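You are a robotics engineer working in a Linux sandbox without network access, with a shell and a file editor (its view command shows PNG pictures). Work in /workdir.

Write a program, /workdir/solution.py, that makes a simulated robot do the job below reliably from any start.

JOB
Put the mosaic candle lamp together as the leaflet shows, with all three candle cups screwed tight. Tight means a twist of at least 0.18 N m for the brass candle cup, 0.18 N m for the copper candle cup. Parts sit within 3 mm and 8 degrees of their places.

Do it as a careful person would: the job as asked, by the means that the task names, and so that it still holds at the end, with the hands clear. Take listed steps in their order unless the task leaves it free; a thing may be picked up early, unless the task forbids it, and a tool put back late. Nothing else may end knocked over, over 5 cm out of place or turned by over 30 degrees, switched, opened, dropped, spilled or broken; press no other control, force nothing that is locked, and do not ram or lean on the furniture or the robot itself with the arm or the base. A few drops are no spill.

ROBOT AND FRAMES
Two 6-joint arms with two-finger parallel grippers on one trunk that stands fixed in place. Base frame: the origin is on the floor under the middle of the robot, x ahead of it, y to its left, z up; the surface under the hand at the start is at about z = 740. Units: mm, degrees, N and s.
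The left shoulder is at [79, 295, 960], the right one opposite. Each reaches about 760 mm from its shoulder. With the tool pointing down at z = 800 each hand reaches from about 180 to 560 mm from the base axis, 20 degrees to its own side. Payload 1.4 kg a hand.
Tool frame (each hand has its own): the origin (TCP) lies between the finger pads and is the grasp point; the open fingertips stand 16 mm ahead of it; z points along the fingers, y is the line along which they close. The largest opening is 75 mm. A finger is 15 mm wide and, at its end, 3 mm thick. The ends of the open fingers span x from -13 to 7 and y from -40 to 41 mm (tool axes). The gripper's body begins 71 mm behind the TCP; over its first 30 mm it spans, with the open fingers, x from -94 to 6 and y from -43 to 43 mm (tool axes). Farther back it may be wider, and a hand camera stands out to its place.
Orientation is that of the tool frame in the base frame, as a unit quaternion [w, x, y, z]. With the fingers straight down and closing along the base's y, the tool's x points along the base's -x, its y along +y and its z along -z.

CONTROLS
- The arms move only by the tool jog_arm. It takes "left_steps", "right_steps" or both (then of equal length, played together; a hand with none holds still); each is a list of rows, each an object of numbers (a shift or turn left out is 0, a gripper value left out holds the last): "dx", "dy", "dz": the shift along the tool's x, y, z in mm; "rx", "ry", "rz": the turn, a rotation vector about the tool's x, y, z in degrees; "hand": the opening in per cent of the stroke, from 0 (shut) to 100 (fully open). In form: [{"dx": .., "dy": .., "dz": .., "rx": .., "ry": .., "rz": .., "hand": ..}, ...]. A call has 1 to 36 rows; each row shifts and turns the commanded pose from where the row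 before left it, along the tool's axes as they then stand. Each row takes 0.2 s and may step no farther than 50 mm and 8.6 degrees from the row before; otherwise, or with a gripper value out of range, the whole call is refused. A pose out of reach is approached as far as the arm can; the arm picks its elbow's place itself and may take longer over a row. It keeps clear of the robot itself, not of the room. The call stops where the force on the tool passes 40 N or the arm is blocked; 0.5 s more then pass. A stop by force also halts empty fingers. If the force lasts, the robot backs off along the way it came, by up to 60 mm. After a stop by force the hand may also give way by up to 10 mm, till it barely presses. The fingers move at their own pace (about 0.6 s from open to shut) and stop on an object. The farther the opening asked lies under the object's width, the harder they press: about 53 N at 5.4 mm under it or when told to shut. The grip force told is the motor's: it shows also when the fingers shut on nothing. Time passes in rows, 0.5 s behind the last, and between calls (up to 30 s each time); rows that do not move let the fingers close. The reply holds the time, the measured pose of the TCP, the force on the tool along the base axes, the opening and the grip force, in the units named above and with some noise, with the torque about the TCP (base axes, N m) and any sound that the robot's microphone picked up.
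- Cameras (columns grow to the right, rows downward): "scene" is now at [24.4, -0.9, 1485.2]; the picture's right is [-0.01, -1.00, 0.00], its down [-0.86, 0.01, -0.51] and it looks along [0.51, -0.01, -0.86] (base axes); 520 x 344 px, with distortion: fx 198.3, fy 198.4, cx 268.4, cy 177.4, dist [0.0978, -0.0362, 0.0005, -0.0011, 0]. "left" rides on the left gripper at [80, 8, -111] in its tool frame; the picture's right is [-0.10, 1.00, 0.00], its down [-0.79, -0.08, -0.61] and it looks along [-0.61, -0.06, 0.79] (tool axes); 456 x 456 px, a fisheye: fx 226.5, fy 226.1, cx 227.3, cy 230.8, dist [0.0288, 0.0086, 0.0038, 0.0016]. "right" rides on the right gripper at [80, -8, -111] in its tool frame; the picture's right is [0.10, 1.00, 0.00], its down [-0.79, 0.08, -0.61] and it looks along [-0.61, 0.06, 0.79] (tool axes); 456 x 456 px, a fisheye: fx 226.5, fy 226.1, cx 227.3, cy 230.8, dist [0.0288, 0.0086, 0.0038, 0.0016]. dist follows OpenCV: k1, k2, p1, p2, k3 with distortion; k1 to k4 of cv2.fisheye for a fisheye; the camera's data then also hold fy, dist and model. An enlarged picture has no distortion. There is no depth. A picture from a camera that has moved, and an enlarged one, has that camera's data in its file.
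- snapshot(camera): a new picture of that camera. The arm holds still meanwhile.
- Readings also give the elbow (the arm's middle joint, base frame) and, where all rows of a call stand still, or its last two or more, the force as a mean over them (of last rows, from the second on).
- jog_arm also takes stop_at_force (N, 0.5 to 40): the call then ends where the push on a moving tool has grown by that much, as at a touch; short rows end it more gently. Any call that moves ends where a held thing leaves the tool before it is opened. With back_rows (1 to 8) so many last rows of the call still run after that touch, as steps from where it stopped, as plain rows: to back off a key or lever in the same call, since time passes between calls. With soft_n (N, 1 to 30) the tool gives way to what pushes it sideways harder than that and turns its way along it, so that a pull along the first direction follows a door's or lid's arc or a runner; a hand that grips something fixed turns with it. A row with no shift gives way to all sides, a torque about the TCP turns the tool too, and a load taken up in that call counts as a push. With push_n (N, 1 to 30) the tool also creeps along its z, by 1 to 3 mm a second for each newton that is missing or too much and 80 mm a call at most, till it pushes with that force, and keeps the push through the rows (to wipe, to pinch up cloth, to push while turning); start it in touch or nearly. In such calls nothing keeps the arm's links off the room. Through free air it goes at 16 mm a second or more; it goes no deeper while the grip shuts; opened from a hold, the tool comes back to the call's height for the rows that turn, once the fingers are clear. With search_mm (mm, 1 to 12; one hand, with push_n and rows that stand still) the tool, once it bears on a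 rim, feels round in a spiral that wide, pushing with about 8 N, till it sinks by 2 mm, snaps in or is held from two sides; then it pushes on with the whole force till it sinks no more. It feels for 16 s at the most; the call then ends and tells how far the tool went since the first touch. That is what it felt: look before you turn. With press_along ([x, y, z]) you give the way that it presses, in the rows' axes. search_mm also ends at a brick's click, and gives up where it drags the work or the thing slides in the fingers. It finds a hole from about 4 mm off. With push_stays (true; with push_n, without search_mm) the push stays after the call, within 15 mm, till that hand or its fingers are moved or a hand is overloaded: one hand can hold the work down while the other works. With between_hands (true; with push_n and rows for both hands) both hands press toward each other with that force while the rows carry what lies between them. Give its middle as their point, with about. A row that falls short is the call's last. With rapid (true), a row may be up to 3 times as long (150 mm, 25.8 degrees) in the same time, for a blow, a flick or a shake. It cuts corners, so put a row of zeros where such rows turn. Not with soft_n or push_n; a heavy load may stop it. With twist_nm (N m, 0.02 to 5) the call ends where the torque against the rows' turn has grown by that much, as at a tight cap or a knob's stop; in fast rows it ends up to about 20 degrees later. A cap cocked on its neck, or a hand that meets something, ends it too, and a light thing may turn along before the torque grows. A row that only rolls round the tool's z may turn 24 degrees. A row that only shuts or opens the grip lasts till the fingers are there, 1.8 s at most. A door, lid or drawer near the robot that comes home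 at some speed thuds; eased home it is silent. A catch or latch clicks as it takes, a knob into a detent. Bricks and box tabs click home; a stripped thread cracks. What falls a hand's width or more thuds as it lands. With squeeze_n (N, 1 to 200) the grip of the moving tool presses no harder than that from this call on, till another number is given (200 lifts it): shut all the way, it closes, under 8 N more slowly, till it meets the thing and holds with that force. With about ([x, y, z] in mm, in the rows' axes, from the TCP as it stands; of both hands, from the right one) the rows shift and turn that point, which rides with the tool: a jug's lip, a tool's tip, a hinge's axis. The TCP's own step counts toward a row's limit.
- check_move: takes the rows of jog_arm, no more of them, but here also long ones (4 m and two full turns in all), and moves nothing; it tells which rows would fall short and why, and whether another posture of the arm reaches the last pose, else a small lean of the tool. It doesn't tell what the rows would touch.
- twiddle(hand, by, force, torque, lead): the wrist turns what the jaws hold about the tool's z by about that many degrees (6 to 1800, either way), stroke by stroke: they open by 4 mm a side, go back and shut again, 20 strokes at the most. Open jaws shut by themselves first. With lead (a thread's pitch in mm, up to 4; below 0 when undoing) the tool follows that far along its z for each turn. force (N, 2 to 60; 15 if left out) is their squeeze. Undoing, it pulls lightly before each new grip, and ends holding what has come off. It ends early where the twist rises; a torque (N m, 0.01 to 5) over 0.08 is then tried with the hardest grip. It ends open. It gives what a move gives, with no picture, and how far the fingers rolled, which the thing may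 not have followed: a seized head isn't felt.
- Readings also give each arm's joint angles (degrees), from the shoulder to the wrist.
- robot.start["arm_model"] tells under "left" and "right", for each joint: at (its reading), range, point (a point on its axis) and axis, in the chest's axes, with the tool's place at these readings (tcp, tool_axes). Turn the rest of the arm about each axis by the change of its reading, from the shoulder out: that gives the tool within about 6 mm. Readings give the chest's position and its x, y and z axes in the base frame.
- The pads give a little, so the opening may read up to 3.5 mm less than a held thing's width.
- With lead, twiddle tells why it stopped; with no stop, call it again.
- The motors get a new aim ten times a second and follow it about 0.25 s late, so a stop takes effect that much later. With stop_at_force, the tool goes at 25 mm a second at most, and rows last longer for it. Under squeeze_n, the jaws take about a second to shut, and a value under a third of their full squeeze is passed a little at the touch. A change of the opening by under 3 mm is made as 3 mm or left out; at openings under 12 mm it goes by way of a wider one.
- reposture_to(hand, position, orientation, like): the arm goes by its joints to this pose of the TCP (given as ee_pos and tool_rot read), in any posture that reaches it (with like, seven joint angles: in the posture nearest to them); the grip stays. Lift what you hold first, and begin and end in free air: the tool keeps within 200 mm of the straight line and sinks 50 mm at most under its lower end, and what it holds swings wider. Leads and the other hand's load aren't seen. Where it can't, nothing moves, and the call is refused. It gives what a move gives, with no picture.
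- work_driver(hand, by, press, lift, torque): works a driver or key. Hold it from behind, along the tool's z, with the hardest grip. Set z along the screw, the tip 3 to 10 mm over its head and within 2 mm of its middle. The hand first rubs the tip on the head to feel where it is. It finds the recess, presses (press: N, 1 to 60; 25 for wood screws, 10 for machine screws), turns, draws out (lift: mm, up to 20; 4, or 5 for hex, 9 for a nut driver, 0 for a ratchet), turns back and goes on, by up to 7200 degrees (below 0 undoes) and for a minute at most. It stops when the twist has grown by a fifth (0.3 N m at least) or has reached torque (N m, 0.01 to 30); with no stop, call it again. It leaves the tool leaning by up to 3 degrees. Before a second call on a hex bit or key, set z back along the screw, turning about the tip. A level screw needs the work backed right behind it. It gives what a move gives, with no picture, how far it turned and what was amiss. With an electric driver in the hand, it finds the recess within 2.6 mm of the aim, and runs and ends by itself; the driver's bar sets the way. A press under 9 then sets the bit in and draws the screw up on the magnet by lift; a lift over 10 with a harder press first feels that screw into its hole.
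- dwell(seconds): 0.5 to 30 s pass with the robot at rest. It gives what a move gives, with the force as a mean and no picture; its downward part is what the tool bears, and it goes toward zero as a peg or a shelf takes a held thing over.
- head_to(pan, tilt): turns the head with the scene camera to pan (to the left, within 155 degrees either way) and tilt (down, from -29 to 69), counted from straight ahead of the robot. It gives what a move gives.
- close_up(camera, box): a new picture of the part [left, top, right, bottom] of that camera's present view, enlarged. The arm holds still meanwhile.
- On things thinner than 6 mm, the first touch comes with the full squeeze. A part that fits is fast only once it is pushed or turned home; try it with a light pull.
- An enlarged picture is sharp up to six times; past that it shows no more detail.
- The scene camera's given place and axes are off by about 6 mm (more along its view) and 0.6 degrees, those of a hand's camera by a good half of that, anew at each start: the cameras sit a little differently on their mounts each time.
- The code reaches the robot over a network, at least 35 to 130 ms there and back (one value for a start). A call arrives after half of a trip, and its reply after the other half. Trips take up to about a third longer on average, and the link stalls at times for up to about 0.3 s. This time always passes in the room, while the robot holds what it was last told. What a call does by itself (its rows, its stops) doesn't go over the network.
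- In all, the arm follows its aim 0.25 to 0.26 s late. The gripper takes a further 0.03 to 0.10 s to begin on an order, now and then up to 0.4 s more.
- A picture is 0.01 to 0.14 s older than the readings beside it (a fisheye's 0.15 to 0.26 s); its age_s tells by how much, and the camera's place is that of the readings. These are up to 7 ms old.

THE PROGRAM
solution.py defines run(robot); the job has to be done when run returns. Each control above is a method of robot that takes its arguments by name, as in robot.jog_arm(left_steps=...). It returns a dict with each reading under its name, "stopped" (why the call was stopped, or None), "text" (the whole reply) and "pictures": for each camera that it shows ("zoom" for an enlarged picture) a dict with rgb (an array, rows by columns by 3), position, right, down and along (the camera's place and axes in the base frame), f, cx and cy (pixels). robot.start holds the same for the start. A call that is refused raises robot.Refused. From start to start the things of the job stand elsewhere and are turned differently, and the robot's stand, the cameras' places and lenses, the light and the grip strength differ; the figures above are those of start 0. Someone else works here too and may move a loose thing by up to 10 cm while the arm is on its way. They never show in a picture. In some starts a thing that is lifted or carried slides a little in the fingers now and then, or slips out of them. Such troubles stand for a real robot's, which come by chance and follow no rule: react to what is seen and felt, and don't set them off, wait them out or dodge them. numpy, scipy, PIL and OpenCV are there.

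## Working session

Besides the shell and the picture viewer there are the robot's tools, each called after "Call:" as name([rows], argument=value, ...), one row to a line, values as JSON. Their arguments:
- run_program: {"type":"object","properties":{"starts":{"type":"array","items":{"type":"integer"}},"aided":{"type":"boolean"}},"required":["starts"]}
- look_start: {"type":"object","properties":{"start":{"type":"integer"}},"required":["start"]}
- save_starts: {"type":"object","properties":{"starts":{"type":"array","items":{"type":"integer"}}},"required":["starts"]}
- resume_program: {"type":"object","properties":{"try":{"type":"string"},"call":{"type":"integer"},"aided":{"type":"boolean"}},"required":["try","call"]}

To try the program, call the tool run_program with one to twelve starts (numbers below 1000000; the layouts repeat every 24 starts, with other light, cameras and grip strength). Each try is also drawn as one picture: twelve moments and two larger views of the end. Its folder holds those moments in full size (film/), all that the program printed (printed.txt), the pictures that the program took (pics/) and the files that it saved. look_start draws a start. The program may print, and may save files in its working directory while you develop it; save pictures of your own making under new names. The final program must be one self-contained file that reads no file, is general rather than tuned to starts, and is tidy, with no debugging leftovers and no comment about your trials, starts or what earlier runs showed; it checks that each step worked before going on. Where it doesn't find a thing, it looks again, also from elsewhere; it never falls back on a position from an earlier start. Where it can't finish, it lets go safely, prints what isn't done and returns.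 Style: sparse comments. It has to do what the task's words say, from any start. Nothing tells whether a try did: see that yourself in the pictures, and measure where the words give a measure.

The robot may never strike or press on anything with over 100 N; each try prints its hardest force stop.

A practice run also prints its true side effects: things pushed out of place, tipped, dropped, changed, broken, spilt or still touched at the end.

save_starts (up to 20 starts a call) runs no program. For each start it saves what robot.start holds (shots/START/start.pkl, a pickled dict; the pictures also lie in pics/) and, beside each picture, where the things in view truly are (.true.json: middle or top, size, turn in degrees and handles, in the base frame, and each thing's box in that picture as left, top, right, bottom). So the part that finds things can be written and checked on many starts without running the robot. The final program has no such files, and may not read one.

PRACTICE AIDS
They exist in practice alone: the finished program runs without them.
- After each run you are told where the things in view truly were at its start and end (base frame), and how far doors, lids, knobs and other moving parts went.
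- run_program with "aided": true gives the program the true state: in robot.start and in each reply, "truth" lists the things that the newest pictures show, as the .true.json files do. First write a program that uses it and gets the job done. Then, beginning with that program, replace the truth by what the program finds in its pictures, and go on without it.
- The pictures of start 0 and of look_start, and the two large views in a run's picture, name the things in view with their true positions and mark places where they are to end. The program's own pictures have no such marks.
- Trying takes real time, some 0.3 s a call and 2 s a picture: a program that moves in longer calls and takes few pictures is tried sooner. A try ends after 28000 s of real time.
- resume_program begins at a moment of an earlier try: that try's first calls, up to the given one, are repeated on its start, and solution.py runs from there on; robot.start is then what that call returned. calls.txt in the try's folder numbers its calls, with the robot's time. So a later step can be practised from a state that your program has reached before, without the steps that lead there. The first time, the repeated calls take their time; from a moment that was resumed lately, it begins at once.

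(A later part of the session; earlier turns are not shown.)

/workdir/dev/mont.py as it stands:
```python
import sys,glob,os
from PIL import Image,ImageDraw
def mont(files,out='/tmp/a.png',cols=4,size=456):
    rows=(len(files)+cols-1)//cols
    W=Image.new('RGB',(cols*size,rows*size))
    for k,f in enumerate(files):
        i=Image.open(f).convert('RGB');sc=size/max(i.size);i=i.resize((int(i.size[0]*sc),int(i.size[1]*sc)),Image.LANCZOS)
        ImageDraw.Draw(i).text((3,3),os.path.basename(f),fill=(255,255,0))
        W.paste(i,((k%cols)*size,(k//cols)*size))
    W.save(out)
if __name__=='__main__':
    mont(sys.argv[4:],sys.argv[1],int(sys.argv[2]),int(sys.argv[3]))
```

```bash
cd /workdir; cat runs/051_start1096/printed.txt; python dev/seq.py 051_start1096 0 100000 | sed -n '545,600p' | cut -c1-200; cat dev/seq.py dev/calls.py dev/pics.py; cat src/50_robot.py
```

```text
Trying again: the brass cup lies otherwise than it seemed.
Trying again: the brass cup has slipped.
Trying again: the brass cup has been pushed aside.
Trying again: the brass cup has been pushed aside.
Trying again: the brass cup has been pushed aside.
Trying again: no way to slide the brass cup.
Trying again: no way to slide the brass cup.
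Trying again: no way to slide the brass cup.
Trying again: no way to slide the brass cup.
Trying again: no way to slide the brass cup.
Trying again: no way to slide the brass cup.
Trying again: no way to slide the brass cup.
Trying again: no way to slide the brass cup.
Trying again: no way to slide the brass cup.
Trying again: no way to slide the brass cup.
Stopped: no way to slide the brass cup. Not done: brass cup, brass cup, copper cup, white candle, white candle, white candle, blue shade, blue shade, red shade
"""seq.py RUN t0 t1: wide pictures with their camera places"""
import glob,os,json,sys
R=glob.glob('/workdir/runs/%s*'%sys.argv[1])[0]
L=[l.split() for l in open(R+'/calls.txt') if l[0].isdigit()]
P=[l for l in L if l[3] in('close_up','snapshot')]
F=sorted((f for f in glob.glob(R+'/pics/*.png') if not os.path.basename(f).startswith('000')),key=lambda f:int(os.path.basename(f).split('_')[0]))
for l,f in zip(P,F):
    if float(sys.argv[2])<float(l[1])<float(sys.argv[3]) and ('zoom' not in f or len(sys.argv)>4): print(l[0],l[1],os.path.basename(f),json.load(open(f[:-3]+'json'))['position'])
from lib import *
L=load(sys.argv[1]);a,b=int(sys.argv[2]),int(sys.argv[3])
for i in range(a,b+1):
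    n,k,r=L[i]
    if n!='jog_arm': print(i,n,k.get('camera',''));continue
    h='left' if 'left_steps' in k else 'right';rows=k[h+'_steps'];T=tool_of(r,h)
    d=T[:3,:3]@np.sum([[x.get(c,0) for c in('dx','dy','dz')] for x in rows],0)
    print(i,h,len(rows),'cmd',d.round(1),'pos',r[h+'_ee_pos'],'q',r[h+'_joint angles'],'F',r[h+'_wrist_force'],'gap',r[h+'_finger_gap'],r[h+'_grip_force'],{x:y for x,y in k.items() if 'steps' not in x} or '',(r['stopped'] or '')[:50])
"""pics.py RUN t0 t1 [cols size]: montage of the pictures taken in that time"""
import glob,os,sys
R=glob.glob('/workdir/runs/%s*'%sys.argv[1])[0];a,b=float(sys.argv[2]),float(sys.argv[3])
L=[l.split() for l in open(R+'/calls.txt') if l[0].isdigit()]
P=[l for l in L if l[3] in('close_up','snapshot')]
F=sorted((f for f in glob.glob(R+'/pics/*.png') if not os.path.basename(f).startswith('000')),key=lambda f:int(os.path.basename(f).split('_')[0]))
S=[f for l,f in zip(P,F) if a<float(l[1])<b]
print([(l[0],l[1],os.path.basename(f)[:4]) for l,f in zip(P,F) if a<float(l[1])<b])
os.system('python3 /workdir/dev/mont.py /tmp/m.png %s '%(' '.join(sys.argv[4:6]) or '6 300')+' '.join(S[:36]))


# ---------------------------------------------------------------- arms and cameras

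STROKE = 75.0


class Rig:
    """The link to the robot, with its newest readings."""

    def __init__(self, robot):
        self.robot, self.reply, self.belief = robot, robot.start, Belief()
        self.arms = [Arm(self, name) for name in SIDE]
        self.head = Head(self)

    def call(self, name, **arguments):
        try:
            reply = getattr(self.robot, name)(**arguments)
        except self.robot.Refused as refusal:
            raise Trouble(f"{name} refused: {refusal}") from None
        if "left_ee_pos" in reply:
            self.reply = reply
            for arm in self.arms:
                arm.read = arm.bias @ arm.reported
        return reply


class Camera:
    """Takes pictures and places them where the camera is believed to be."""

    def view(self, picture):
        view = View(picture, screens=self.screens())
        view.slot, view.model = self.slot, self.model()
        view.T = view.model(self.rig.belief.x[self.slot])
        return view

    def blind_view(self):
        return self.view(self.sample)

    def snapshot(self, box=None):
        if box is None:
            picture = self.rig.call("snapshot", camera=self.name)["pictures"][self.name]
        else:
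            picture = self.rig.call("close_up", camera=self.name, box=[int(b) for b in box])["pictures"]["zoom"]
        self.read = View(picture).T @ inv(self.mount)
        return self.view(picture)

    def close_up(self, points):
        wide = self.blind_view()
        U = wide.project(points)
        half = np.clip(((U.max(0) - U.min(0)) / wide.size).max() / 2, 1 / 12, .36) * wide.size
        middle = np.clip((U.max(0) + U.min(0)) / 2, half + 1, wide.size - half - 1)
        return self.snapshot(np.r_[middle - half, middle + half])


class Head(Camera):
    def __init__(self, rig):
        self.rig, self.name, self.sample = rig, "scene", rig.reply["pictures"]["scene"]
        self.read, self.mount, self.slot = View(self.sample).T, HERE, rig.belief.add(np.zeros(6), SCENE_DOUBT)

    def model(self):
        read = self.read
        return lambda x: read @ nudge(x, np.zeros(3))

    def screens(self):
        return []

    def turn(self, pan, tilt):
        self.rig.call("head_to", pan=pan, tilt=tilt)
        self.rig.call("dwell", seconds=.5)
        return self.snapshot()


class Arm(Camera):
    def __init__(self, rig, name):
        self.rig, self.name, self.side, self.sample = rig, name, SIDE[name], rig.reply["pictures"][name]
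        belief, camera = rig.belief, View(self.sample).T
        self.mount = pose(LENS * [1, self.side, 1], (inv(self.reported) @ camera)[:3, :3])
        self.read = self.aim = camera @ inv(self.mount)
        self.bias, self.slack, self.way_out = pose((self.read - self.reported)[:3, 3]), HERE, (0, STROKE)
        self.load, self.width, self.picked_at, self.fumbles = None, 0, None, 0
        self.slot = belief.add(ARM_GUESS, ARM_DOUBT)
        # The readings are truest in the middle of the arm's own side of the table.
        middle = pose([430, 300 * self.side, 800]) @ DOWN
        q = joints(self.side, middle)[0]
        H = belief.slopes(self.slot, lambda x: true_tool(self.side, q, x), middle[:3, 3])[:3]
        belief.learn(H, H @ belief.P @ H.T + 9 * np.eye(3), (middle - true_tool(self.side, q, self.errors))[:3, 3], 0)

    def reading(self, key):
        return self.rig.reply[f"{self.name}_{key}"]

    @property
    def reported(self):
        return pose(self.reading("ee_pos"), Rotation.from_quat(np.roll(self.reading("tool_rot"), -1)).as_matrix())

    @property
    def q(self):
        return joints(self.side, self.read)[0]

    @property
    def gap(self):
        return self.reading("finger_gap")

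    @property
    def push(self):
        return self.reading("wrist_force")[2]

    @property
    def errors(self):
        return self.rig.belief.x[self.slot]

    @property
    def tool(self):
        return true_tool(self.side, self.q, self.errors)

    def model(self):
        q = self.q
        return lambda x: true_tool(self.side, q, x) @ nudge(x[14:], self.mount[:3, 3]) @ self.mount

    def screens(self):
        return gripper_screens(self.tool, self.gap)

    def solve(self, T):
        """Joint readings at which the tool truly stands at T, and the room left to the limits."""
        x = self.errors
        q, room = joints(self.side, inv(nudge(x[8:14], shoulder(self.side))) @ T, lambda q: droop(self.side, q, x))
        return q, room

    def reading_at(self, T):
        return frames(self.side, self.solve(T)[0])[6]

    def play(self, path, opening=None, rest=1, **options):
        """Commands these poses (as read) row by row; tells why it stopped early, if it did."""
        path = np.array([self.aim, *path])
        steps = inv(path[:-1]) @ path[1:]
        rows = [dict(zip(("dx", "dy", "dz", "rx", "ry", "rz"), map(float, [*s[:3, 3], *deg(rotvec(s))]))) for s in steps]
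        rows += [{"dz": 0.0} for _ in range(rest)]
        if opening is not None:
            rows[0]["hand"] = float(np.clip(opening / STROKE, 0, 1) * 100)
        self.aim, strayed = self.read, "push_n" in options
        for first in range(0, len(rows), 36):
            reply = self.rig.call("jog_arm", **{self.name + "_steps": rows[first:first + 36]}, **options)
            strayed = strayed or reply["stopped"] or "out of reach" in reply["text"]
            if reply["stopped"]:
                break
        self.aim = self.read if strayed else path[-1]
        return reply["stopped"]

    def shift(self, start, end, pace=25, **options):
        """Moves the command along a straight line by as much as takes the tool from start to end."""
        count = int(max(norm((end - start)[:3, 3]) / pace, deg(norm(rotvec(inv(start) @ end))) / 7)) + 1
        path = self.reading_at(between(start, end, np.arange(count + 1) / count))
        return self.play(path[1:] @ inv(path[0]) @ self.aim, **options)

    def line(self, T, **options):
        return self.shift(self.tool, T, **options)

    def miss(self, T):
        d = inv(T) @ self.tool
        return norm(d[:3, 3]) + deg(norm(rotvec(d)))

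    def settle(self, T, within=1.0, tries=5):
        for _ in range(tries):
            if self.miss(T) < within:
                break
            self.line(T)

    def lower(self, goal, step=3, steer=1.0):
        """Sinks to the goal, or till something bears the hand; tells how far above the goal it stays."""
        strain, sent = 0, 0
        while True:
            T = self.tool
            height = (T - goal)[2, 3]
            if height < .7:
                return height
            drop = np.clip(height, 2, step if steer == 1 else np.clip(height / 4 - 2, step, 9))
            stopped = self.shift(T, up(-drop) @ between(T, up(height) @ goal, steer), rest=2)
            sent += drop
            strain = max(0, strain + drop - 1.3 * (T - self.tool)[2, 3]) * (sent > 6)
            if stopped or strain > np.interp(self.push, [2, 3, 8, 9, 14], [9, 3, 3, .5, -.1]):
                self.shift(T, up(0 if stopped else max(strain, self.push / 3)) @ T)
                return (self.tool - goal)[2, 3]

    def roll(self, T, by, sink=0, **options):
        """Turns the tool from T about its own z, by degrees."""
        share = np.linspace(0, 1, int(abs(by) / 8.3) + 2)
        q = self.solve(up(-sink * np.sqrt(share)) @ T @ spin(2, rad(by) * share))[0]
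        return self.play(frames(self.side, q[1:] - q[0] + joints(self.side, self.aim)[0])[6], **options)

    def sweep(self, stations, **options):
        """Moves through these joint angles."""
        path, q = [], self.q
        for goal in stations:
            count = 1
            while True:
                poses = frames(self.side, np.linspace(q, goal, count + 1))[6]
                steps = inv(poses[:-1]) @ poses[1:]
                if norm(steps[:, :3, 3], axis=1).max() < 36 and deg(norm(rotvec(steps), axis=1)).max() < 7.5:
                    break
                count += 1
            path, q = [*path, *poses[1:]], goal
        lag = between(inv(self.read) @ self.aim, HERE, np.minimum(np.arange(1, len(path) + 1) / 6, 1))
        stopped = self.play(np.array(path) @ lag, rest=3, **options)
        self.aim = between(self.aim, self.read, .3)
        return stopped

    def fingers(self, opening, **options):
        self.play([], opening, **options)
```

```bash
cd /workdir; cat runs/051_start1102/printed.txt; grep -n -i "stop" runs/051_start1102/calls.txt | grep -v stop_at | head; head -c 1500 runs/051_start1102/calls.txt; ls runs/051_start1102
```

```text
Trying again: the left hand was stopped (stopped in row 6 (left hand): the force on the tool passed its limit at 40 N (the readings are from after the stop); the commanded pose is now the measured one).
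Trying again: the brass cup lies otherwise than it seemed.
The brass cup is tight at 0.43 N m.
The brass cup is tight at 0.47 N m.
The copper cup is tight at 0.43 N m.
The lamp is put together and its three cups are tight.
1 3.6 s jog_arm
2 7.8 s jog_arm
3 8.9 s head_to
4 10.0 s dwell
5 10.1 s snapshot
6 10.2 s close_up
7 10.3 s close_up
8 10.3 s close_up
9 10.4 s close_up
10 10.5 s close_up
11 10.6 s close_up
12 24.3 s jog_arm
13 24.4 s close_up
14 24.6 s close_up
15 24.7 s close_up
16 24.9 s close_up
17 28.9 s jog_arm
18 29.0 s close_up
19 29.2 s close_up
20 29.4 s close_up
21 36.4 s jog_arm
22 36.5 s close_up
23 36.7 s close_up
24 36.9 s close_up
25 41.8 s jog_arm
26 42.0 s close_up
27 42.1 s close_up
28 42.3 s close_up
29 46.0 s jog_arm
30 46.1 s close_up
31 46.3 s close_up
32 46.5 s close_up
33 52.6 s jog_arm
34 52.7 s close_up
35 52.9 s close_up
36 53.0 s close_up
37 57.9 s jog_arm
38 62.0 s jog_arm
39 62.0 s close_up
40 62.2 s close_up
41 66.9 s jog_arm
42 67.0 s close_up
43 74.0 s jog_arm
44 74.1 s close_up
45 79.2 s jog_arm
46 79.3 s close_up
47 79.5 s close_up
48 79.7 s close_up
49 79.8 s close_up
50 83.1 s jog_arm
51 83.2 s close_up
52 83.3 s close_up
53 83.5 s close_up
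54 89.0 s jog_arm
55 89.1 s close_up
56 93.6 s jog_arm
57 94.7 s head_to
58 95.7 s dwell
59 95.8 s snapshot
60 95.9 s close_up
61 96.0 s close_up
62 96.1 s close_up
63 96.2 s close_up
64 96.2 s close_up
65 96.3 s close_up
66 101.3 s jog_arm
67 101.5 s close_up
68 101.6 s close_up
69 107.3 s jog_arm
70 107.4 s close_up
71 107.5 s snapshot
72 109.4 s jog_arm
73 110.5 s jog_arm
74 112.7 s jog_arm
75 117.0 s jog_arm
76 117.1 s close_up
77 117.2 s close_up
78 122.7 s jog_arm
79 129.7 s jog_arm
80 129.8 s close_up
81 129.9 calls.txt
film
film.png
pics
printed.txt
solution.py
```

```bash
cd /workdir; python dev/seq.py 051_start1102 95 132 all; python dev/pics.py 051_start1102 100 132 4 400; sed -n '64,84p' runs/051_start1102/calls.txt; python dev/seq.py 051_start1096 0 100000 all | grep -E ' (56[0-9]|57[0-9]|58[0-9])_'
```

```text
59 95.8 071_scene.png [26.0, 0.1, 1487.0]
60 95.9 072_zoom.png [26.0, 0.1, 1487.0]
61 96.0 073_zoom.png [26.0, 0.1, 1487.0]
62 96.1 074_zoom.png [26.0, 0.1, 1487.0]
63 96.2 075_zoom.png [26.0, 0.1, 1487.0]
64 96.2 076_zoom.png [26.0, 0.1, 1487.0]
65 96.3 077_zoom.png [26.0, 0.1, 1487.0]
67 101.5 080_zoom.png [71.1, 148.7, 1030.1]
68 101.6 081_zoom.png [71.1, 148.7, 1030.1]
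70 107.4 084_zoom.png [324.2, 131.1, 1079.3]
71 107.5 085_left.png [324.2, 131.1, 1079.3]
76 117.1 091_zoom.png [72.4, 142.9, 1030.4]
77 117.2 092_zoom.png [72.4, 142.9, 1030.4]
80 129.8 096_zoom.png [382.9, 19.3, 971.7]
81 129.9 097_right.png [382.9, 19.4, 971.7]
83 131.5 099_zoom.png [376.9, 20.2, 933.1]
[('67', '101.5', '080_'), ('68', '101.6', '081_'), ('70', '107.4', '084_'), ('71', '107.5', '085_'), ('76', '117.1', '091_'), ('77', '117.2', '092_'), ('80', '129.8', '096_'), ('81', '129.9', '097_'), ('83', '131.5', '099_')]
64 96.2 s close_up
65 96.3 s close_up
66 101.3 s jog_arm
67 101.5 s close_up
68 101.6 s close_up
69 107.3 s jog_arm
70 107.4 s close_up
71 107.5 s snapshot
72 109.4 s jog_arm
73 110.5 s jog_arm
74 112.7 s jog_arm
75 117.0 s jog_arm
76 117.1 s close_up
77 117.2 s close_up
78 122.7 s jog_arm
79 129.7 s jog_arm
80 129.8 s close_up
81 129.9 s snapshot
82 131.4 s jog_arm
83 131.5 s close_up
84 133.4 s jog_arm
514 625.8 560_right.png [575.8, -113.6, 860.8]
517 628.6 563_zoom.png [578.2, -117.1, 796.4]
519 630.2 565_zoom.png [576.4, -117.1, 772.8]
529 642.1 576_zoom.png [574.0, -117.2, 856.3]
530 642.3 577_zoom.png [573.9, -117.2, 856.3]
532 647.9 579_right.png [310.1, -294.0, 884.8]
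533 648.1 580_zoom.png [310.1, -294.0, 884.8]
534 648.3 581_zoom.png [310.1, -294.0, 884.8]
536 650.7 583_zoom.png [310.0, -294.0, 884.8]
537 650.9 584_zoom.png [309.9, -294.1, 884.8]
```

View /tmp/m.png

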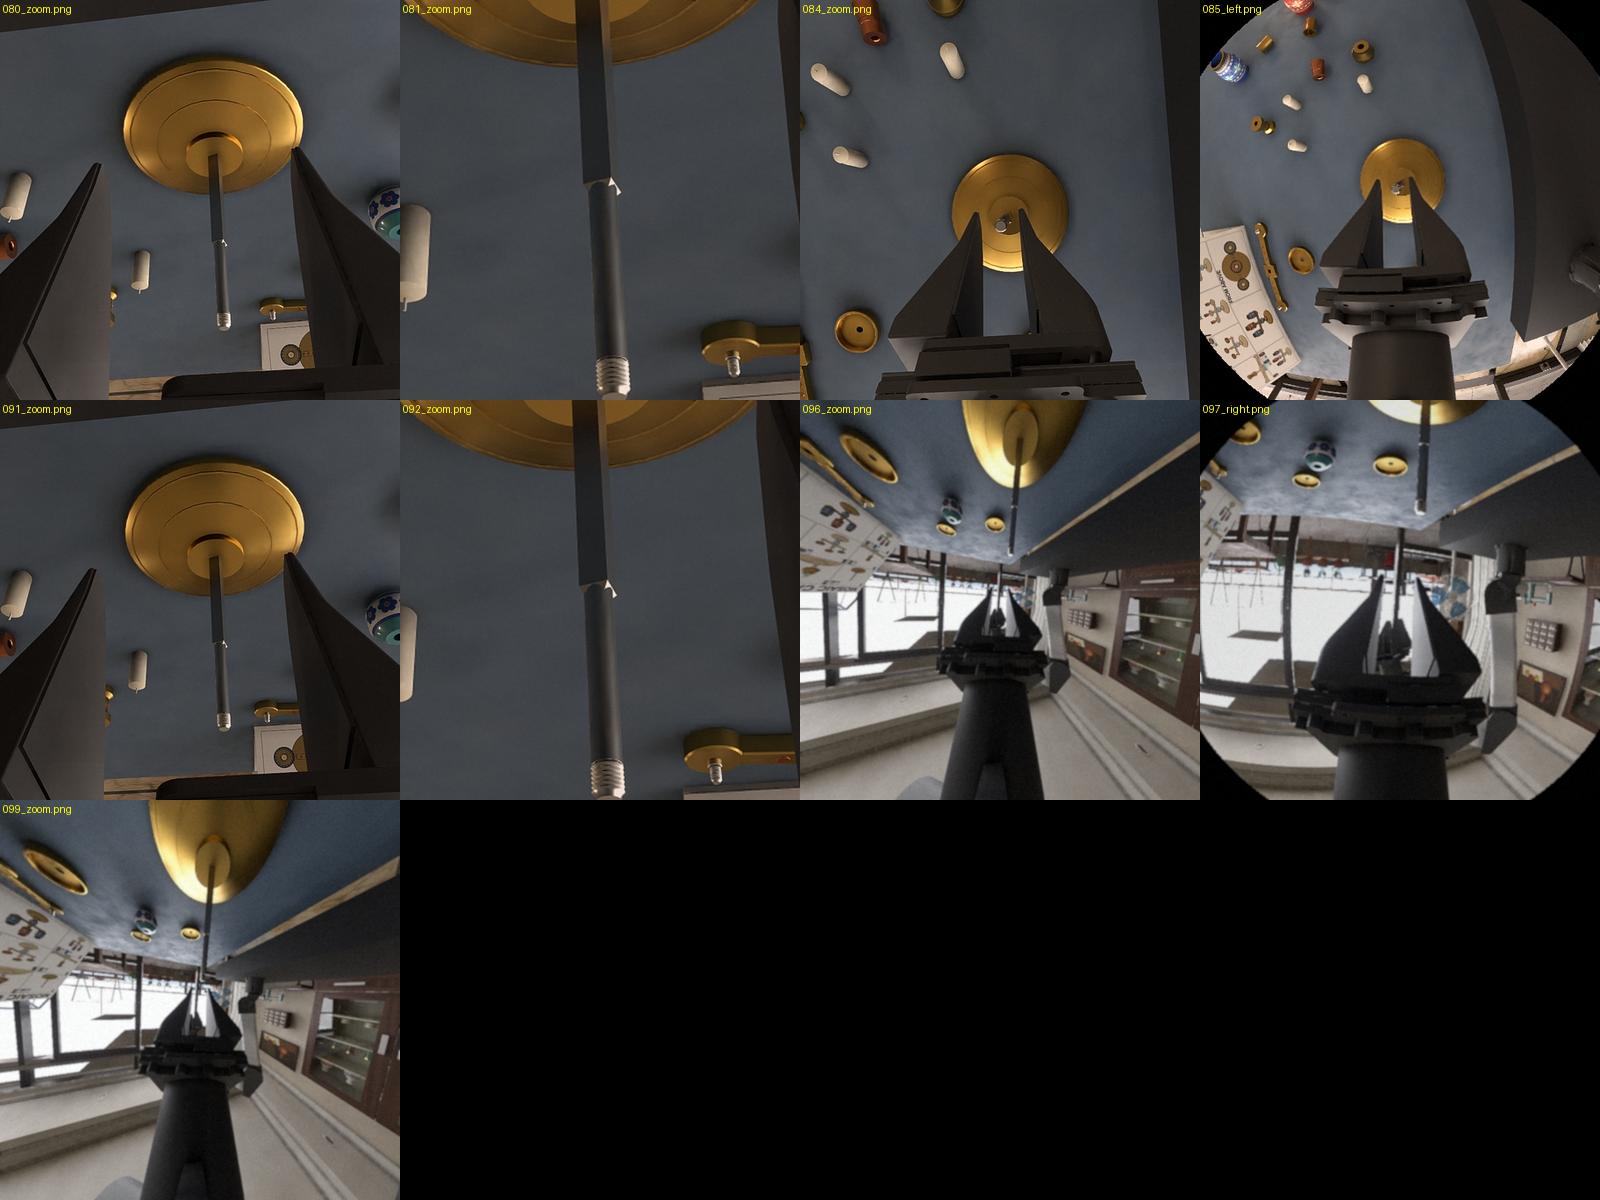

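```bash
cd /workdir; cat src/65_space.py; cat dev/lib.py | head -60; cat runs/051_start1102/pics/085_left.json
```

```text
# ---------------------------------------------------------------- free space

# Upright blocks with rounded corners: x, half length, half width, corner radius, bottom, top.
BLOCKS = {
    "foot": [(0, 0, 0, 72, 0, 12), (0, 0, 0, 66, 12, 17), (0, 0, 0, 50, 17, 25), (0, 0, 0, 22, 25, 32), (0, 4, 4, 0, 32, 114), (0, 0, 0, 4, 114, 173)],
    "bell": [(0, 0, 0, 21.8, 0, 15), (0, 0, 0, 16, 15, 26)],
    "ball": [(0, 0, 0, 25, 0, 38), (0, 0, 0, 19, 38, 44)],
    "bar": [(0, 95, 7.5, 0, 0, 12), (0, 15, 16, 0, 0, 12), *[(x, 0, 0, r, 0, top) for x in (-95, 95) for r, top in ((16, 12), (4, 25))]],
    "column": [(0, 0, 0, 14, 0, 45)],
    "pan": [(0, 0, 0, 30, 0, 12)],
    "cup": [(0, 0, 0, 14, 0, 34)],
    "candle": [(0, 0, 0, 9.2, 0, 45)],
    "shade": [(0, 0, 0, 30, 0, 62), (0, 0, 0, 26, 62, 80)],
    "leaflet": [(97 + z * .29, 97 - z * .29, 210, 0, z, z + 33) for z in range(0, 260, 33)],
}
# The robot's platform, shoulders and mast: x, y, heading, half length, half width, corner radius, bottom, top.
ROBOT_BODY = np.array([(30, 0, 0, 130, 432, 10, 830, 872), (60, 300, 0, 0, 0, 80, 840, 1030), (60, -300, 0, 0, 0, 80, 840, 1030),
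                       (-60, 0, 0, 0, 0, 70, 840, 1500)], float)
PLATFORM = Block((-100, -436, 845), (163, 436, 862))


def parking(side):
    return pose([230, 480 * side, 1050]) @ aimed(rad(45 * side), rad(20))


def parked(side):
    return 170, 420 * side, 0, 0, 0, 130, 1020, 1400


def blocks(kind, T, pad=0):
    if T[2, 2] > .9:
        rows = [(*apply(T, [x, 0, 0])[:2], heading(T[:3, 0]), a, b, r, T[2, 3] + z0, T[2, 3] + z1) for x, a, b, r, z0, z1 in BLOCKS[kind]]
    else:
        low, high = EXTENT[kind]
        middle, half = apply(T, (low + high) / 2), (high - low) / 2
        turn = heading(T[:3, 2 if abs(T[2, 2]) < .7 and kind != "bar" else 0])
        a, b, c = np.abs(spin(2, -turn)[:3, :3] @ T[:3, :3]) @ half
        rows = [(*middle[:2], turn, a, b, 0, middle[2] - c, middle[2] + c)]
    return np.array(rows, float) + [0, 0, 0, 0, 0, pad, -pad, pad]


def skin(kind):
    """Points on a part's outside, as spheres (x, y, z, radius)."""
    out = []
    for x, a, b, r, z0, z1 in BLOCKS[kind]:
        if r:
            turn = np.linspace(0, 2 * np.pi, int(r * .45) + 4, endpoint=False)
            ring = np.c_[x + r * np.cos(turn), r * np.sin(turn)]
        else:
            ring = [(x + u, v) for u in np.linspace(-a, a, int(a / 7) + 2) for v in (-b, b)]
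        out += [(*p, z, 0) for p in ring for z in np.linspace(z0, z1, int((z1 - z0) / 25) + 2)]
    return np.array(out, float)


def finger_spheres():
    out = []
    for z in (14.5, 9, 2, -6, -16, -28, -42, -54, -64):
        back = np.interp(-z, [-16, 0, 42, 60], [-6, -14, -50, -94])
        r = np.interp(-z, [-16, 8, 70], [3, 7, 27]) / 2
        for x in np.linspace(7 - min(r, 6), back + min(r, 6), int((7 - back) / (9 - z / 6)) + 2):
            out += [(x, y, z, min(r, 6)) for y in {min(r, 6), 2 * r - min(r, 6)}]
    return np.array(out)


SKIN = {kind: skin(kind) for kind in BLOCKS}
FINGER_SPHERES = finger_spheres()
PALM_SPHERES = np.array(
    [(x, y, -78, 8) for x in np.linspace(-88, 0, 7) for y in np.linspace(-38, 38, 6)]
    + [(x, y, -64, 6) for x in np.linspace(-88, -30, 7) for y in np.linspace(-36, 36, 9)]
    + [(x, y, -92, 12) for x in (-84, -44, -4) for y in (-33, 0, 33)]
    + [(-44, 0, -118, 34), (-44, 0, -180, 72), (86, -6, -120, 14.5), (86, 6, -120, 14.5)]
    + [(x, 0, -128, 8) for x in range(-5, 80, 12)], float)
FOREARM_SPHERES = np.linspace([0, 0, 0, 55], [245, 0, 60, 55], 5)
WRIST_MOTOR = np.array([(0, 0, 62, 42)], float)


def hand_spheres(opening):
    finger = FINGER_SPHERES + [0, opening / 2, 0, 0]
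    return np.vstack([finger, finger * [1, -1, 1, 1], PALM_SPHERES])


def carried(spheres, T):
    X = apply(T, spheres[:, :3])
    return np.concatenate([X, np.broadcast_to(spheres[:, 3:], X.shape[:-1] + (1,))], -1)


def forearm(side, q):
    F = frames(side, q)
    return np.concatenate([carried(FOREARM_SPHERES, F[2]), carried(WRIST_MOTOR, F[4])], 1)


def gaps(S, rows, far=40):
    """Least distance from each set of spheres to each block, up to far."""
    out, shape = np.full((len(S), len(rows)), float(far)), S.shape[:2]
    x, y, z, size = np.ascontiguousarray(S.reshape(-1, 4).T, np.float32)
    low, owner = z - size, np.repeat(np.arange(shape[0]), shape[1])
    for k, (cx, cy, turn, a, b, r, z0, z1) in enumerate(rows):
        i = np.flatnonzero(low < z1 + far)
        i = i[np.maximum(np.abs(x[i] - cx), np.abs(y[i] - cy)) - size[i] < a + b + r + far]
        if len(i):
            dx, dy, c, s = x[i] - cx, y[i] - cy, np.cos(turn), np.sin(turn)
            u, v = np.abs(dx * c + dy * s) - a, np.abs(dy * c - dx * s) - b
            flat = np.hypot(u.clip(0), v.clip(0)) + np.maximum(u, v).clip(max=0) - r
            high = np.maximum(z0 - z[i], z[i] - z1)
            np.minimum.at(out[:, k], owner[i], np.hypot(flat.clip(0), high.clip(0)) + np.maximum(flat, high).clip(max=0) - size[i])
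    return out


def clearance(S, rows, far=40):
    return gaps(S, rows, far).min(1, initial=far)


def over_table(S):
    return (S[..., 2] - S[..., 3]).min(-1) - TABLE
import glob,pickle,os,sys
_file=os.path.join(os.path.dirname(os.path.abspath(__file__)),'all_src.py')
if os.path.exists(_file): _src=open(_file).read()
else:
    _src=''.join(open(f).read() for f in sorted(glob.glob('/workdir/src/*.py')));_file='/tmp/all_src.py';open(_file,'w').write(_src)
exec(compile(_src,_file,'exec'))
np.set_printoptions(precision=2,suppress=True,linewidth=170)
def kind_of(n): return [k for k in ('pan','ball','bell','column','cup','candle','shade','foot','bar') if k in n and 'leaflet' not in n].__add__([None])[0]
def tool_of(r,h):
    w,x,y,z=r[h+'_tool_rot'];return pose(r[h+'_ee_pos'],Rotation.from_quat([x,y,z,w]).as_matrix())
def true_pose(t):
    k=kind_of(t['name']);T=pose([*t['centre'][:2],740.])@spin(2,rad(t['yaw']))
    return T
def draw(v,bodies,others=(),sc=2,im=None,col=(255,0,255)):
    if im is None: im=cv2.resize(v.rgb,None,fx=sc,fy=sc,interpolation=cv2.INTER_CUBIC)
    E=outline(v,bodies,others)
    for u in v.project(E[:,:3]): cv2.circle(im,tuple(np.round(((u+.5)*sc-.5)*16).astype(int)),16,col,-1,cv2.LINE_AA,4)
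    return im
def moved(M,B): return [(s,M@T) for s,T in B]
def crop(im,u,n=640):
    x=int(np.clip(u[0]-n/2,0,max(0,im.shape[1]-n)));y=int(np.clip(u[1]-n/2,0,max(0,im.shape[0]-n)));return im[y:y+n,x:x+n]
def save(ims,f='/tmp/a.png',cols=3):
    h=max(i.shape[0] for i in ims);w=max(i.shape[1] for i in ims);W=np.zeros((h*((len(ims)+cols-1)//cols),w*min(cols,len(ims)),3),np.uint8)
    for k,i in enumerate(ims): W[k//cols*h:k//cols*h+i.shape[0],k%cols*w:k%cols*w+i.shape[1]]=i
    cv2.imwrite(f,W[...,::-1])
def load(run): return pickle.load(open(glob.glob(f'/workdir/runs/{run}*/log.pkl')[0],'rb'))
{"position": [324.2, 131.1, 1079.3], "right": [-0.9886, 0.1433, -0.0465], "down": [0.1371, 0.9838, 0.115], "along": [0.0623, 0.1074, -0.9923], "f": 226.5, "cx": 227.3, "cy": 230.8, "fy": 226.1, "dist": [0.0288, 0.0086, 0.0038, 0.0016], "model": "fisheye", "age_s": 0.173}
```

```bash
cd /workdir; python dev/pics.py 051_start1096 620 660 4 400; cat src/60_things.py; cat src/20_shapes.py
```

```text
[('512', '625.4', '558_'), ('513', '625.5', '559_'), ('514', '625.8', '560_'), ('517', '628.6', '563_'), ('519', '630.2', '565_'), ('529', '642.1', '576_'), ('530', '642.3', '577_'), ('532', '647.9', '579_'), ('533', '648.1', '580_'), ('534', '648.3', '581_'), ('536', '650.7', '583_'), ('537', '650.9', '584_')]


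# ---------------------------------------------------------------- things, and looking at them

PLAY = np.square([.8, .8, 1, *rad([.12, .12, .12])])


class Thing:
    """A part. Its seat is its pose on what carries it: an arm, another part, or else its own
    place (x, y, turn) on the table."""

    def __init__(self, belief, kind, colour):
        self.belief, self.kind, self.colour = belief, kind, colour
        self.slot, self.seat, self.carrier, self.fitted = belief.add(np.zeros(3), np.ones(3)), HERE, None, False
        self.bound_for, self.strayed, self.grips_tried = None, False, collections.Counter()

    def __str__(self):
        return f"{self.colour} {self.kind}"

    def put(self, base, seat=HERE, doubt=2):
        self.seat, self.carrier = seat, None
        self.belief.reset(self.slot, [*base[:2, 3], heading(base[:3, 0])], 0)
        self.loosen(doubt)

    def lay(self, T):
        """Notes a pose just as it was seen."""
        base = pose([*apply(T, [0, 0, HEIGHT[self.kind] / 2])[:2], TABLE])
        self.put(base, inv(base) @ T)

    def loosen(self, doubt):
        turns = .02 if self.lying or self.kind == "bar" else .002 * (self.kind == "foot")
        self.belief.P[self.slot, self.slot] += np.square([doubt, doubt, doubt * turns])

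    def model(self, x):
        return pose([x[0], x[1], TABLE]) @ spin(2, x[2]) @ self.seat

    @property
    def T(self):
        if self.carrier is None:
            return self.model(self.belief.x[self.slot])
        return (self.carrier.tool if isinstance(self.carrier, Arm) else self.carrier.T) @ self.seat

    @property
    def bodies(self):
        return solids(self.kind, self.T)

    @property
    def middle(self):
        return apply(self.T, [0, 0, HEIGHT[self.kind] / 2])

    @property
    def lying(self):
        return abs(self.T[2, 2]) < .9

    @property
    def raised(self):
        return self.T[2, 3] > TABLE + 45

    def corners(self, margin=0):
        low, high = EXTENT[self.kind]
        return apply(self.T, box_corners(low - margin, high + margin))

    def spread(self, view, pivot):
        """How the thing's pose in the view depends on the belief, and how uncertain it is."""
        H = self.belief.slopes(self.slot, self.model, pivot) - self.belief.slopes(view.slot, view.model, pivot)
        return H, H @ self.belief.P @ H.T + np.diag(PLAY)


class Fingers(Thing):
    """An arm's own fingertips, which show how its camera sits."""

    def __init__(self, arm):
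        self.belief, self.slot, self.carrier = arm.rig.belief, arm.slot, None
        self.model = functools.partial(true_tool, arm.side, arm.q)
        self.wires = [Wire((FINGERTIP + [0, arm.gap / 2, 0]) * [1, side, 1]) for side in (1, -1)]

    def learn(self, arm):
        view = arm.close_up(apply(self.T, np.vstack([wire.P for wire in self.wires]) * 1.15))
        view.screens = ()
        fit = Sighting([view], self, [(wire, self.T) for wire in self.wires], self.T[:3, 3], search=7)
        if fit.match > .5 and fit.surprise < 5:
            fit.accept()


class Sighting(Fit):
    """Fit of bodies that go with a thing to views taken from one place."""

    def __init__(self, views, thing, bodies, pivot, others=(), search=0, start=HERE):
        for view in views:
            view.T = view.model(thing.belief.x[view.slot])
        self.thing, (self.H, self.spread) = thing, thing.spread(views[0], pivot)
        super().__init__(views, bodies, pivot, self.spread, search, others, start=start)
        self.found, self.left = twist(self.M, pivot), np.linalg.inv(self.info / 4 + self.prior)
        self.surprise = np.sqrt(self.found @ self.prior @ self.found)

    def accept(self):
        """Learns from the fit, and gives the thing's pose just as it was seen."""
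        view, belief = self.views[0], self.thing.belief
        seen = inv(view.T) @ self.M @ self.thing.T
        belief.learn(self.H, self.spread, self.found, self.left)
        return view.model(belief.x[view.slot]) @ seen


# ---------------------------------------------------------------- shapes

def box_corners(low, high):
    return np.where(np.indices((2, 2, 2)).reshape(3, -1).T, high, low)


class Lathe:
    """Turned part. The outline runs anticlockwise in (radius, height, mark); a mark of 1 is a
    ring that shows, 0 shows only on the silhouette, -1 is never relied on."""

    def __init__(self, *outline):
        outline = np.array(outline, float)
        self.P, self.mark = outline[:, :2], outline[:, 2]
        step = np.roll(self.P, -1, 0) - self.P
        self.length, self.normal = norm(step, axis=1), unit(step[:, ::-1] * [1, -1])
        (_, z0), (r, z1) = self.P.min(0), self.P.max(0)
        self.low, self.high = np.array([-r, -r, z0]), np.array([r, r, z1])
        grid = np.zeros((int((z1 - z0) * 5) + 12, int(r * 5) + 12), np.uint8)
        cv2.fillPoly(grid, [np.round((self.P - [0, z0 - 1]) * 80).astype(np.int32)], 1, shift=4)
        self.grid = cv2.erode(grid, np.ones((3, 3), np.uint8)) > 0
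        rings = [apply(spin(2, np.linspace(0, 2 * np.pi, 21)), [[r, 0, z]])[:, 0] for r, z in self.P]
        self.pieces = [np.vstack([rings[i - 1], rings[i]]) for i in range(len(rings)) if self.normal[i - 1, 0] > .05]

    def inside(self, X):
        i = ((X[..., 2] - self.low[2] + 1) * 5 + .5).astype(int).clip(0, self.grid.shape[0] - 1)
        j = (np.hypot(X[..., 0], X[..., 1]) * 5 + .5).astype(int).clip(0, self.grid.shape[1] - 1)
        return self.grid[i, j]

    def edges(self, eye, step):
        """Points and tangents of the rings and silhouette lines seen from the eye."""
        away, toward = np.hypot(eye[0], eye[1]) + 1e-9, heading(eye)
        out = [np.zeros((0, 6))]
        for i, (r, z) in enumerate(self.P):
            n, m, j = self.normal[i], self.normal[i - 1], (i + 1) % len(self.P)
            if r > 1 and self.mark[i] >= 0:
                a = np.linspace(0, 2 * np.pi, max(16, int(2 * np.pi * r / step)), endpoint=False)
                u = away * np.cos(a - toward) - r
                f, g = n[0] * u + n[1] * (eye[2] - z) > 0, m[0] * u + m[1] * (eye[2] - z) > 0
                a = a[f | g if self.mark[i] else f ^ g]
                out.append(np.c_[r * np.cos(a), r * np.sin(a), 0 * a + z, -np.sin(a), np.cos(a), 0 * a])
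            if n[0] > .05 and max(self.mark[i], self.mark[j]) >= 0:
                cos = (r - n[1] * (eye[2] - z) / n[0]) / away
                count = int(self.length[i] / step + .5)
                if abs(cos) < .97 and count:
                    rr, zz = (self.P[i] + np.outer((np.arange(count) + .5) / count, self.P[j] - self.P[i])).T
                    for a in (toward + np.arccos(cos), toward - np.arccos(cos)):
                        along = [-n[1] * np.cos(a), -n[1] * np.sin(a), n[0]]
                        out.append(np.c_[rr * np.cos(a), rr * np.sin(a), zz, np.tile(along, (count, 1))])
        return np.vstack(out)


class Block:
    """Box, maybe with a square hole down its middle; axes names the directions of its useful edges."""

    def __init__(self, low, high, hole=0, axes=(0, 1, 2)):
        self.low, self.high, self.hole, self.axes = np.array(low, float), np.array(high, float), hole, axes
        self.pieces = [box_corners(self.low, self.high)]

    def inside(self, X):
        solid = ((X > self.low + .25) & (X < self.high - .25)).all(-1)
        return solid & (np.abs(X[..., :2]).max(-1) > self.hole + .25) if self.hole else solid

    def edges(self, eye, step):
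        boxes = [(self.low, self.high, self.axes)]
        if self.hole:
            boxes.append((np.r_[-self.hole, -self.hole, self.high[2]], np.r_[self.hole, self.hole, self.high[2]], (0, 1)))
        out = []
        for low, high, axes in boxes:
            for k in axes:
                i, j = (k + 1) % 3, (k + 2) % 3
                count = max(2, int((high - low)[k] / step))
                for a in {low[i], high[i]}:
                    for b in {low[j], high[j]}:
                        line = np.zeros((count, 6))
                        line[:, i], line[:, j], line[:, 3 + k] = a, b, 1
                        line[:, k] = np.linspace(low[k] + 1, high[k] - 1, count)
                        out.append(line)
        return np.vstack(out)


class Wire:
    """Outline that hides nothing."""

    def __init__(self, corners):
        self.P, self.low, self.high = corners, corners.min(0), corners.max(0)

    def inside(self, X):
        return np.zeros(X.shape[:-1], bool)

    def edges(self, eye, step):
        return np.array([(*p, *unit(b - a)) for a, b in zip(self.P, self.P[1:]) for p in np.linspace(a, b, 9)[1::2]])


def hides(shape, X, eye):
    """Which points lie behind the shape, both in the shape's frame."""
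    d = unit(eye - X) + 1e-9
    a, b = (shape.low - X) / d, (shape.high - X) / d
    near, far = np.maximum(np.minimum(a, b).max(1), .5), np.minimum(np.maximum(a, b).min(1), norm(eye - X, axis=1))
    hit = far > near
    t = near[hit, None] + (far - near)[hit, None] * np.linspace(0, 1, 48)
    hit[hit] = shape.inside(X[hit, None] + d[hit, None] * t[..., None]).any(1)
    return hit


FINGERTIP = np.array([(-23.7, 0, -9.3), (-16, 0, 2.4), (-10.5, 0, 8.9), (-6, 0, 13.4), (0, 0, 15.4), (7, 0, 14.6), (7, 1.9, 15.4), (7, 2.8, 13.9),
                      (7, 3.4, 8.9), (7, 4.1, 3.1), (7, 5.4, -4.9), (7, 6.7, -11.6), (7, 8.2, -15.9), (7, 11.5, -23.6)])
ARM_REACH = 95.0
HERE = np.eye(4)
BAR_END = Lathe((0, 0, 0), (16, 0, 0), (16, 11, 0), (15.2, 12, 1), (0, 12, 0))
STUD = Lathe((0, 12, -1), (3.8, 12, 0), (3.8, 15, 0), (2.9, 15, -1), (2.9, 24.3, 0), (2.3, 25, 1), (0, 25, 0))
FOOT_BASE = Lathe((0, 0, 0), (72, 0, 0), (72, 7, 0), (68, 11.5, 0), (45, 19, 0), (22, 25, 0), (22, 32, 1), (0, 32, 0))
ROD_SQUARE = Block((-4, -4, 32), (4, 4, 114), axes=(2,))
ROD_ROUND = Lathe((0, 114, -1), (3.9, 114, 0), (3.9, 171.5, 0), (3.1, 172.5, 1), (0, 172.5, 0))
SHAPES = {
    "foot": [(FOOT_BASE, HERE), (ROD_SQUARE, HERE), (ROD_ROUND, HERE)],
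    "bell": [(Lathe((6, 0, 1), (20.8, 0, 0), (20.8, 7, 0), (21.6, 8.5, 0), (20.8, 9.3, 1), (13.4, 18.5, 0), (13.9, 26, 1), (6, 26, 1)), HERE)],
    "ball": [(Lathe((6, 0, 1), (13.1, 0, 0), (21.7, 8, 1), (22.9, 10.5, 1), (25.2, 16, 0), (25.2, 28, 0), (22.9, 33.5, 1), (21.7, 36, 1),
                    (13.1, 44, 1), (6, 44, 1)), HERE)],
    "bar": [(Block((-15, -16, 0), (15, 16, 12), hole=4.4), HERE)]
    + [(Block((x, -7.3, 0), (x + 66, 7.3, 11.6), axes=(0,)), HERE) for x in (-81, 15)]
    + [(shape, pose([x, 0, 0])) for x in (-ARM_REACH, ARM_REACH) for shape in (BAR_END, STUD)],
    "column": [(Lathe((4.2, 0, 1), (14, 0, 0), (14, 9, 1), (9.2, 14, 1), (9.2, 31, 0), (14, 36, 0), (14, 45, 1), (4.2, 45, 1)), HERE)],
    "pan": [(Lathe((4.2, 0, 0), (28.8, 0, 0), (29.3, 10.5, 0), (29.9, 11.2, 0), (29.1, 12, 0), (27, 12, 0), (26.1, 4, -1), (4.2, 4, 1)), HERE)],
    "cup": [(Lathe((4, 0, 1), (12.9, 0, 1), (12.9, 31, 0), (14.2, 34, 1), (10.8, 34, 1), (10, 30, -1), (10, 16, -1), (3.3, 16, -1)), HERE)],
    "candle": [(Lathe((0, 0, 0), (9.1, 0, 0), (9.1, 39.5, 0), (.7, 43.5, -1), (.7, 48, 0), (0, 48, 0)), HERE)],
    "shade": [(Lathe((21, 0, -1), (24.2, 0, 0), (24.7, 10, 0), (28, 20, 0), (29.6, 30, 0), (30.1, 38, 0), (29.4, 46, 0), (27.4, 56, 0),
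                     (23.9, 66, 0), (22.2, 72, 0), (22.8, 80, 1), (18.8, 80, 1), (22, 40, -1)), HERE)],
    "leaflet": [(Block((-4, -222, 0), (30, 222, 315)), spin(1, rad(30))), (Block((0, -222, 0), (210, 222, 15)), HERE)],
}
EXTENT = {kind: (np.min([T[:3, 3] + s.low for s, T in parts], 0), np.max([T[:3, 3] + s.high for s, T in parts], 0))
          for kind, parts in SHAPES.items()}
HEIGHT = {kind: high[2] for kind, (_, high) in EXTENT.items()}
```

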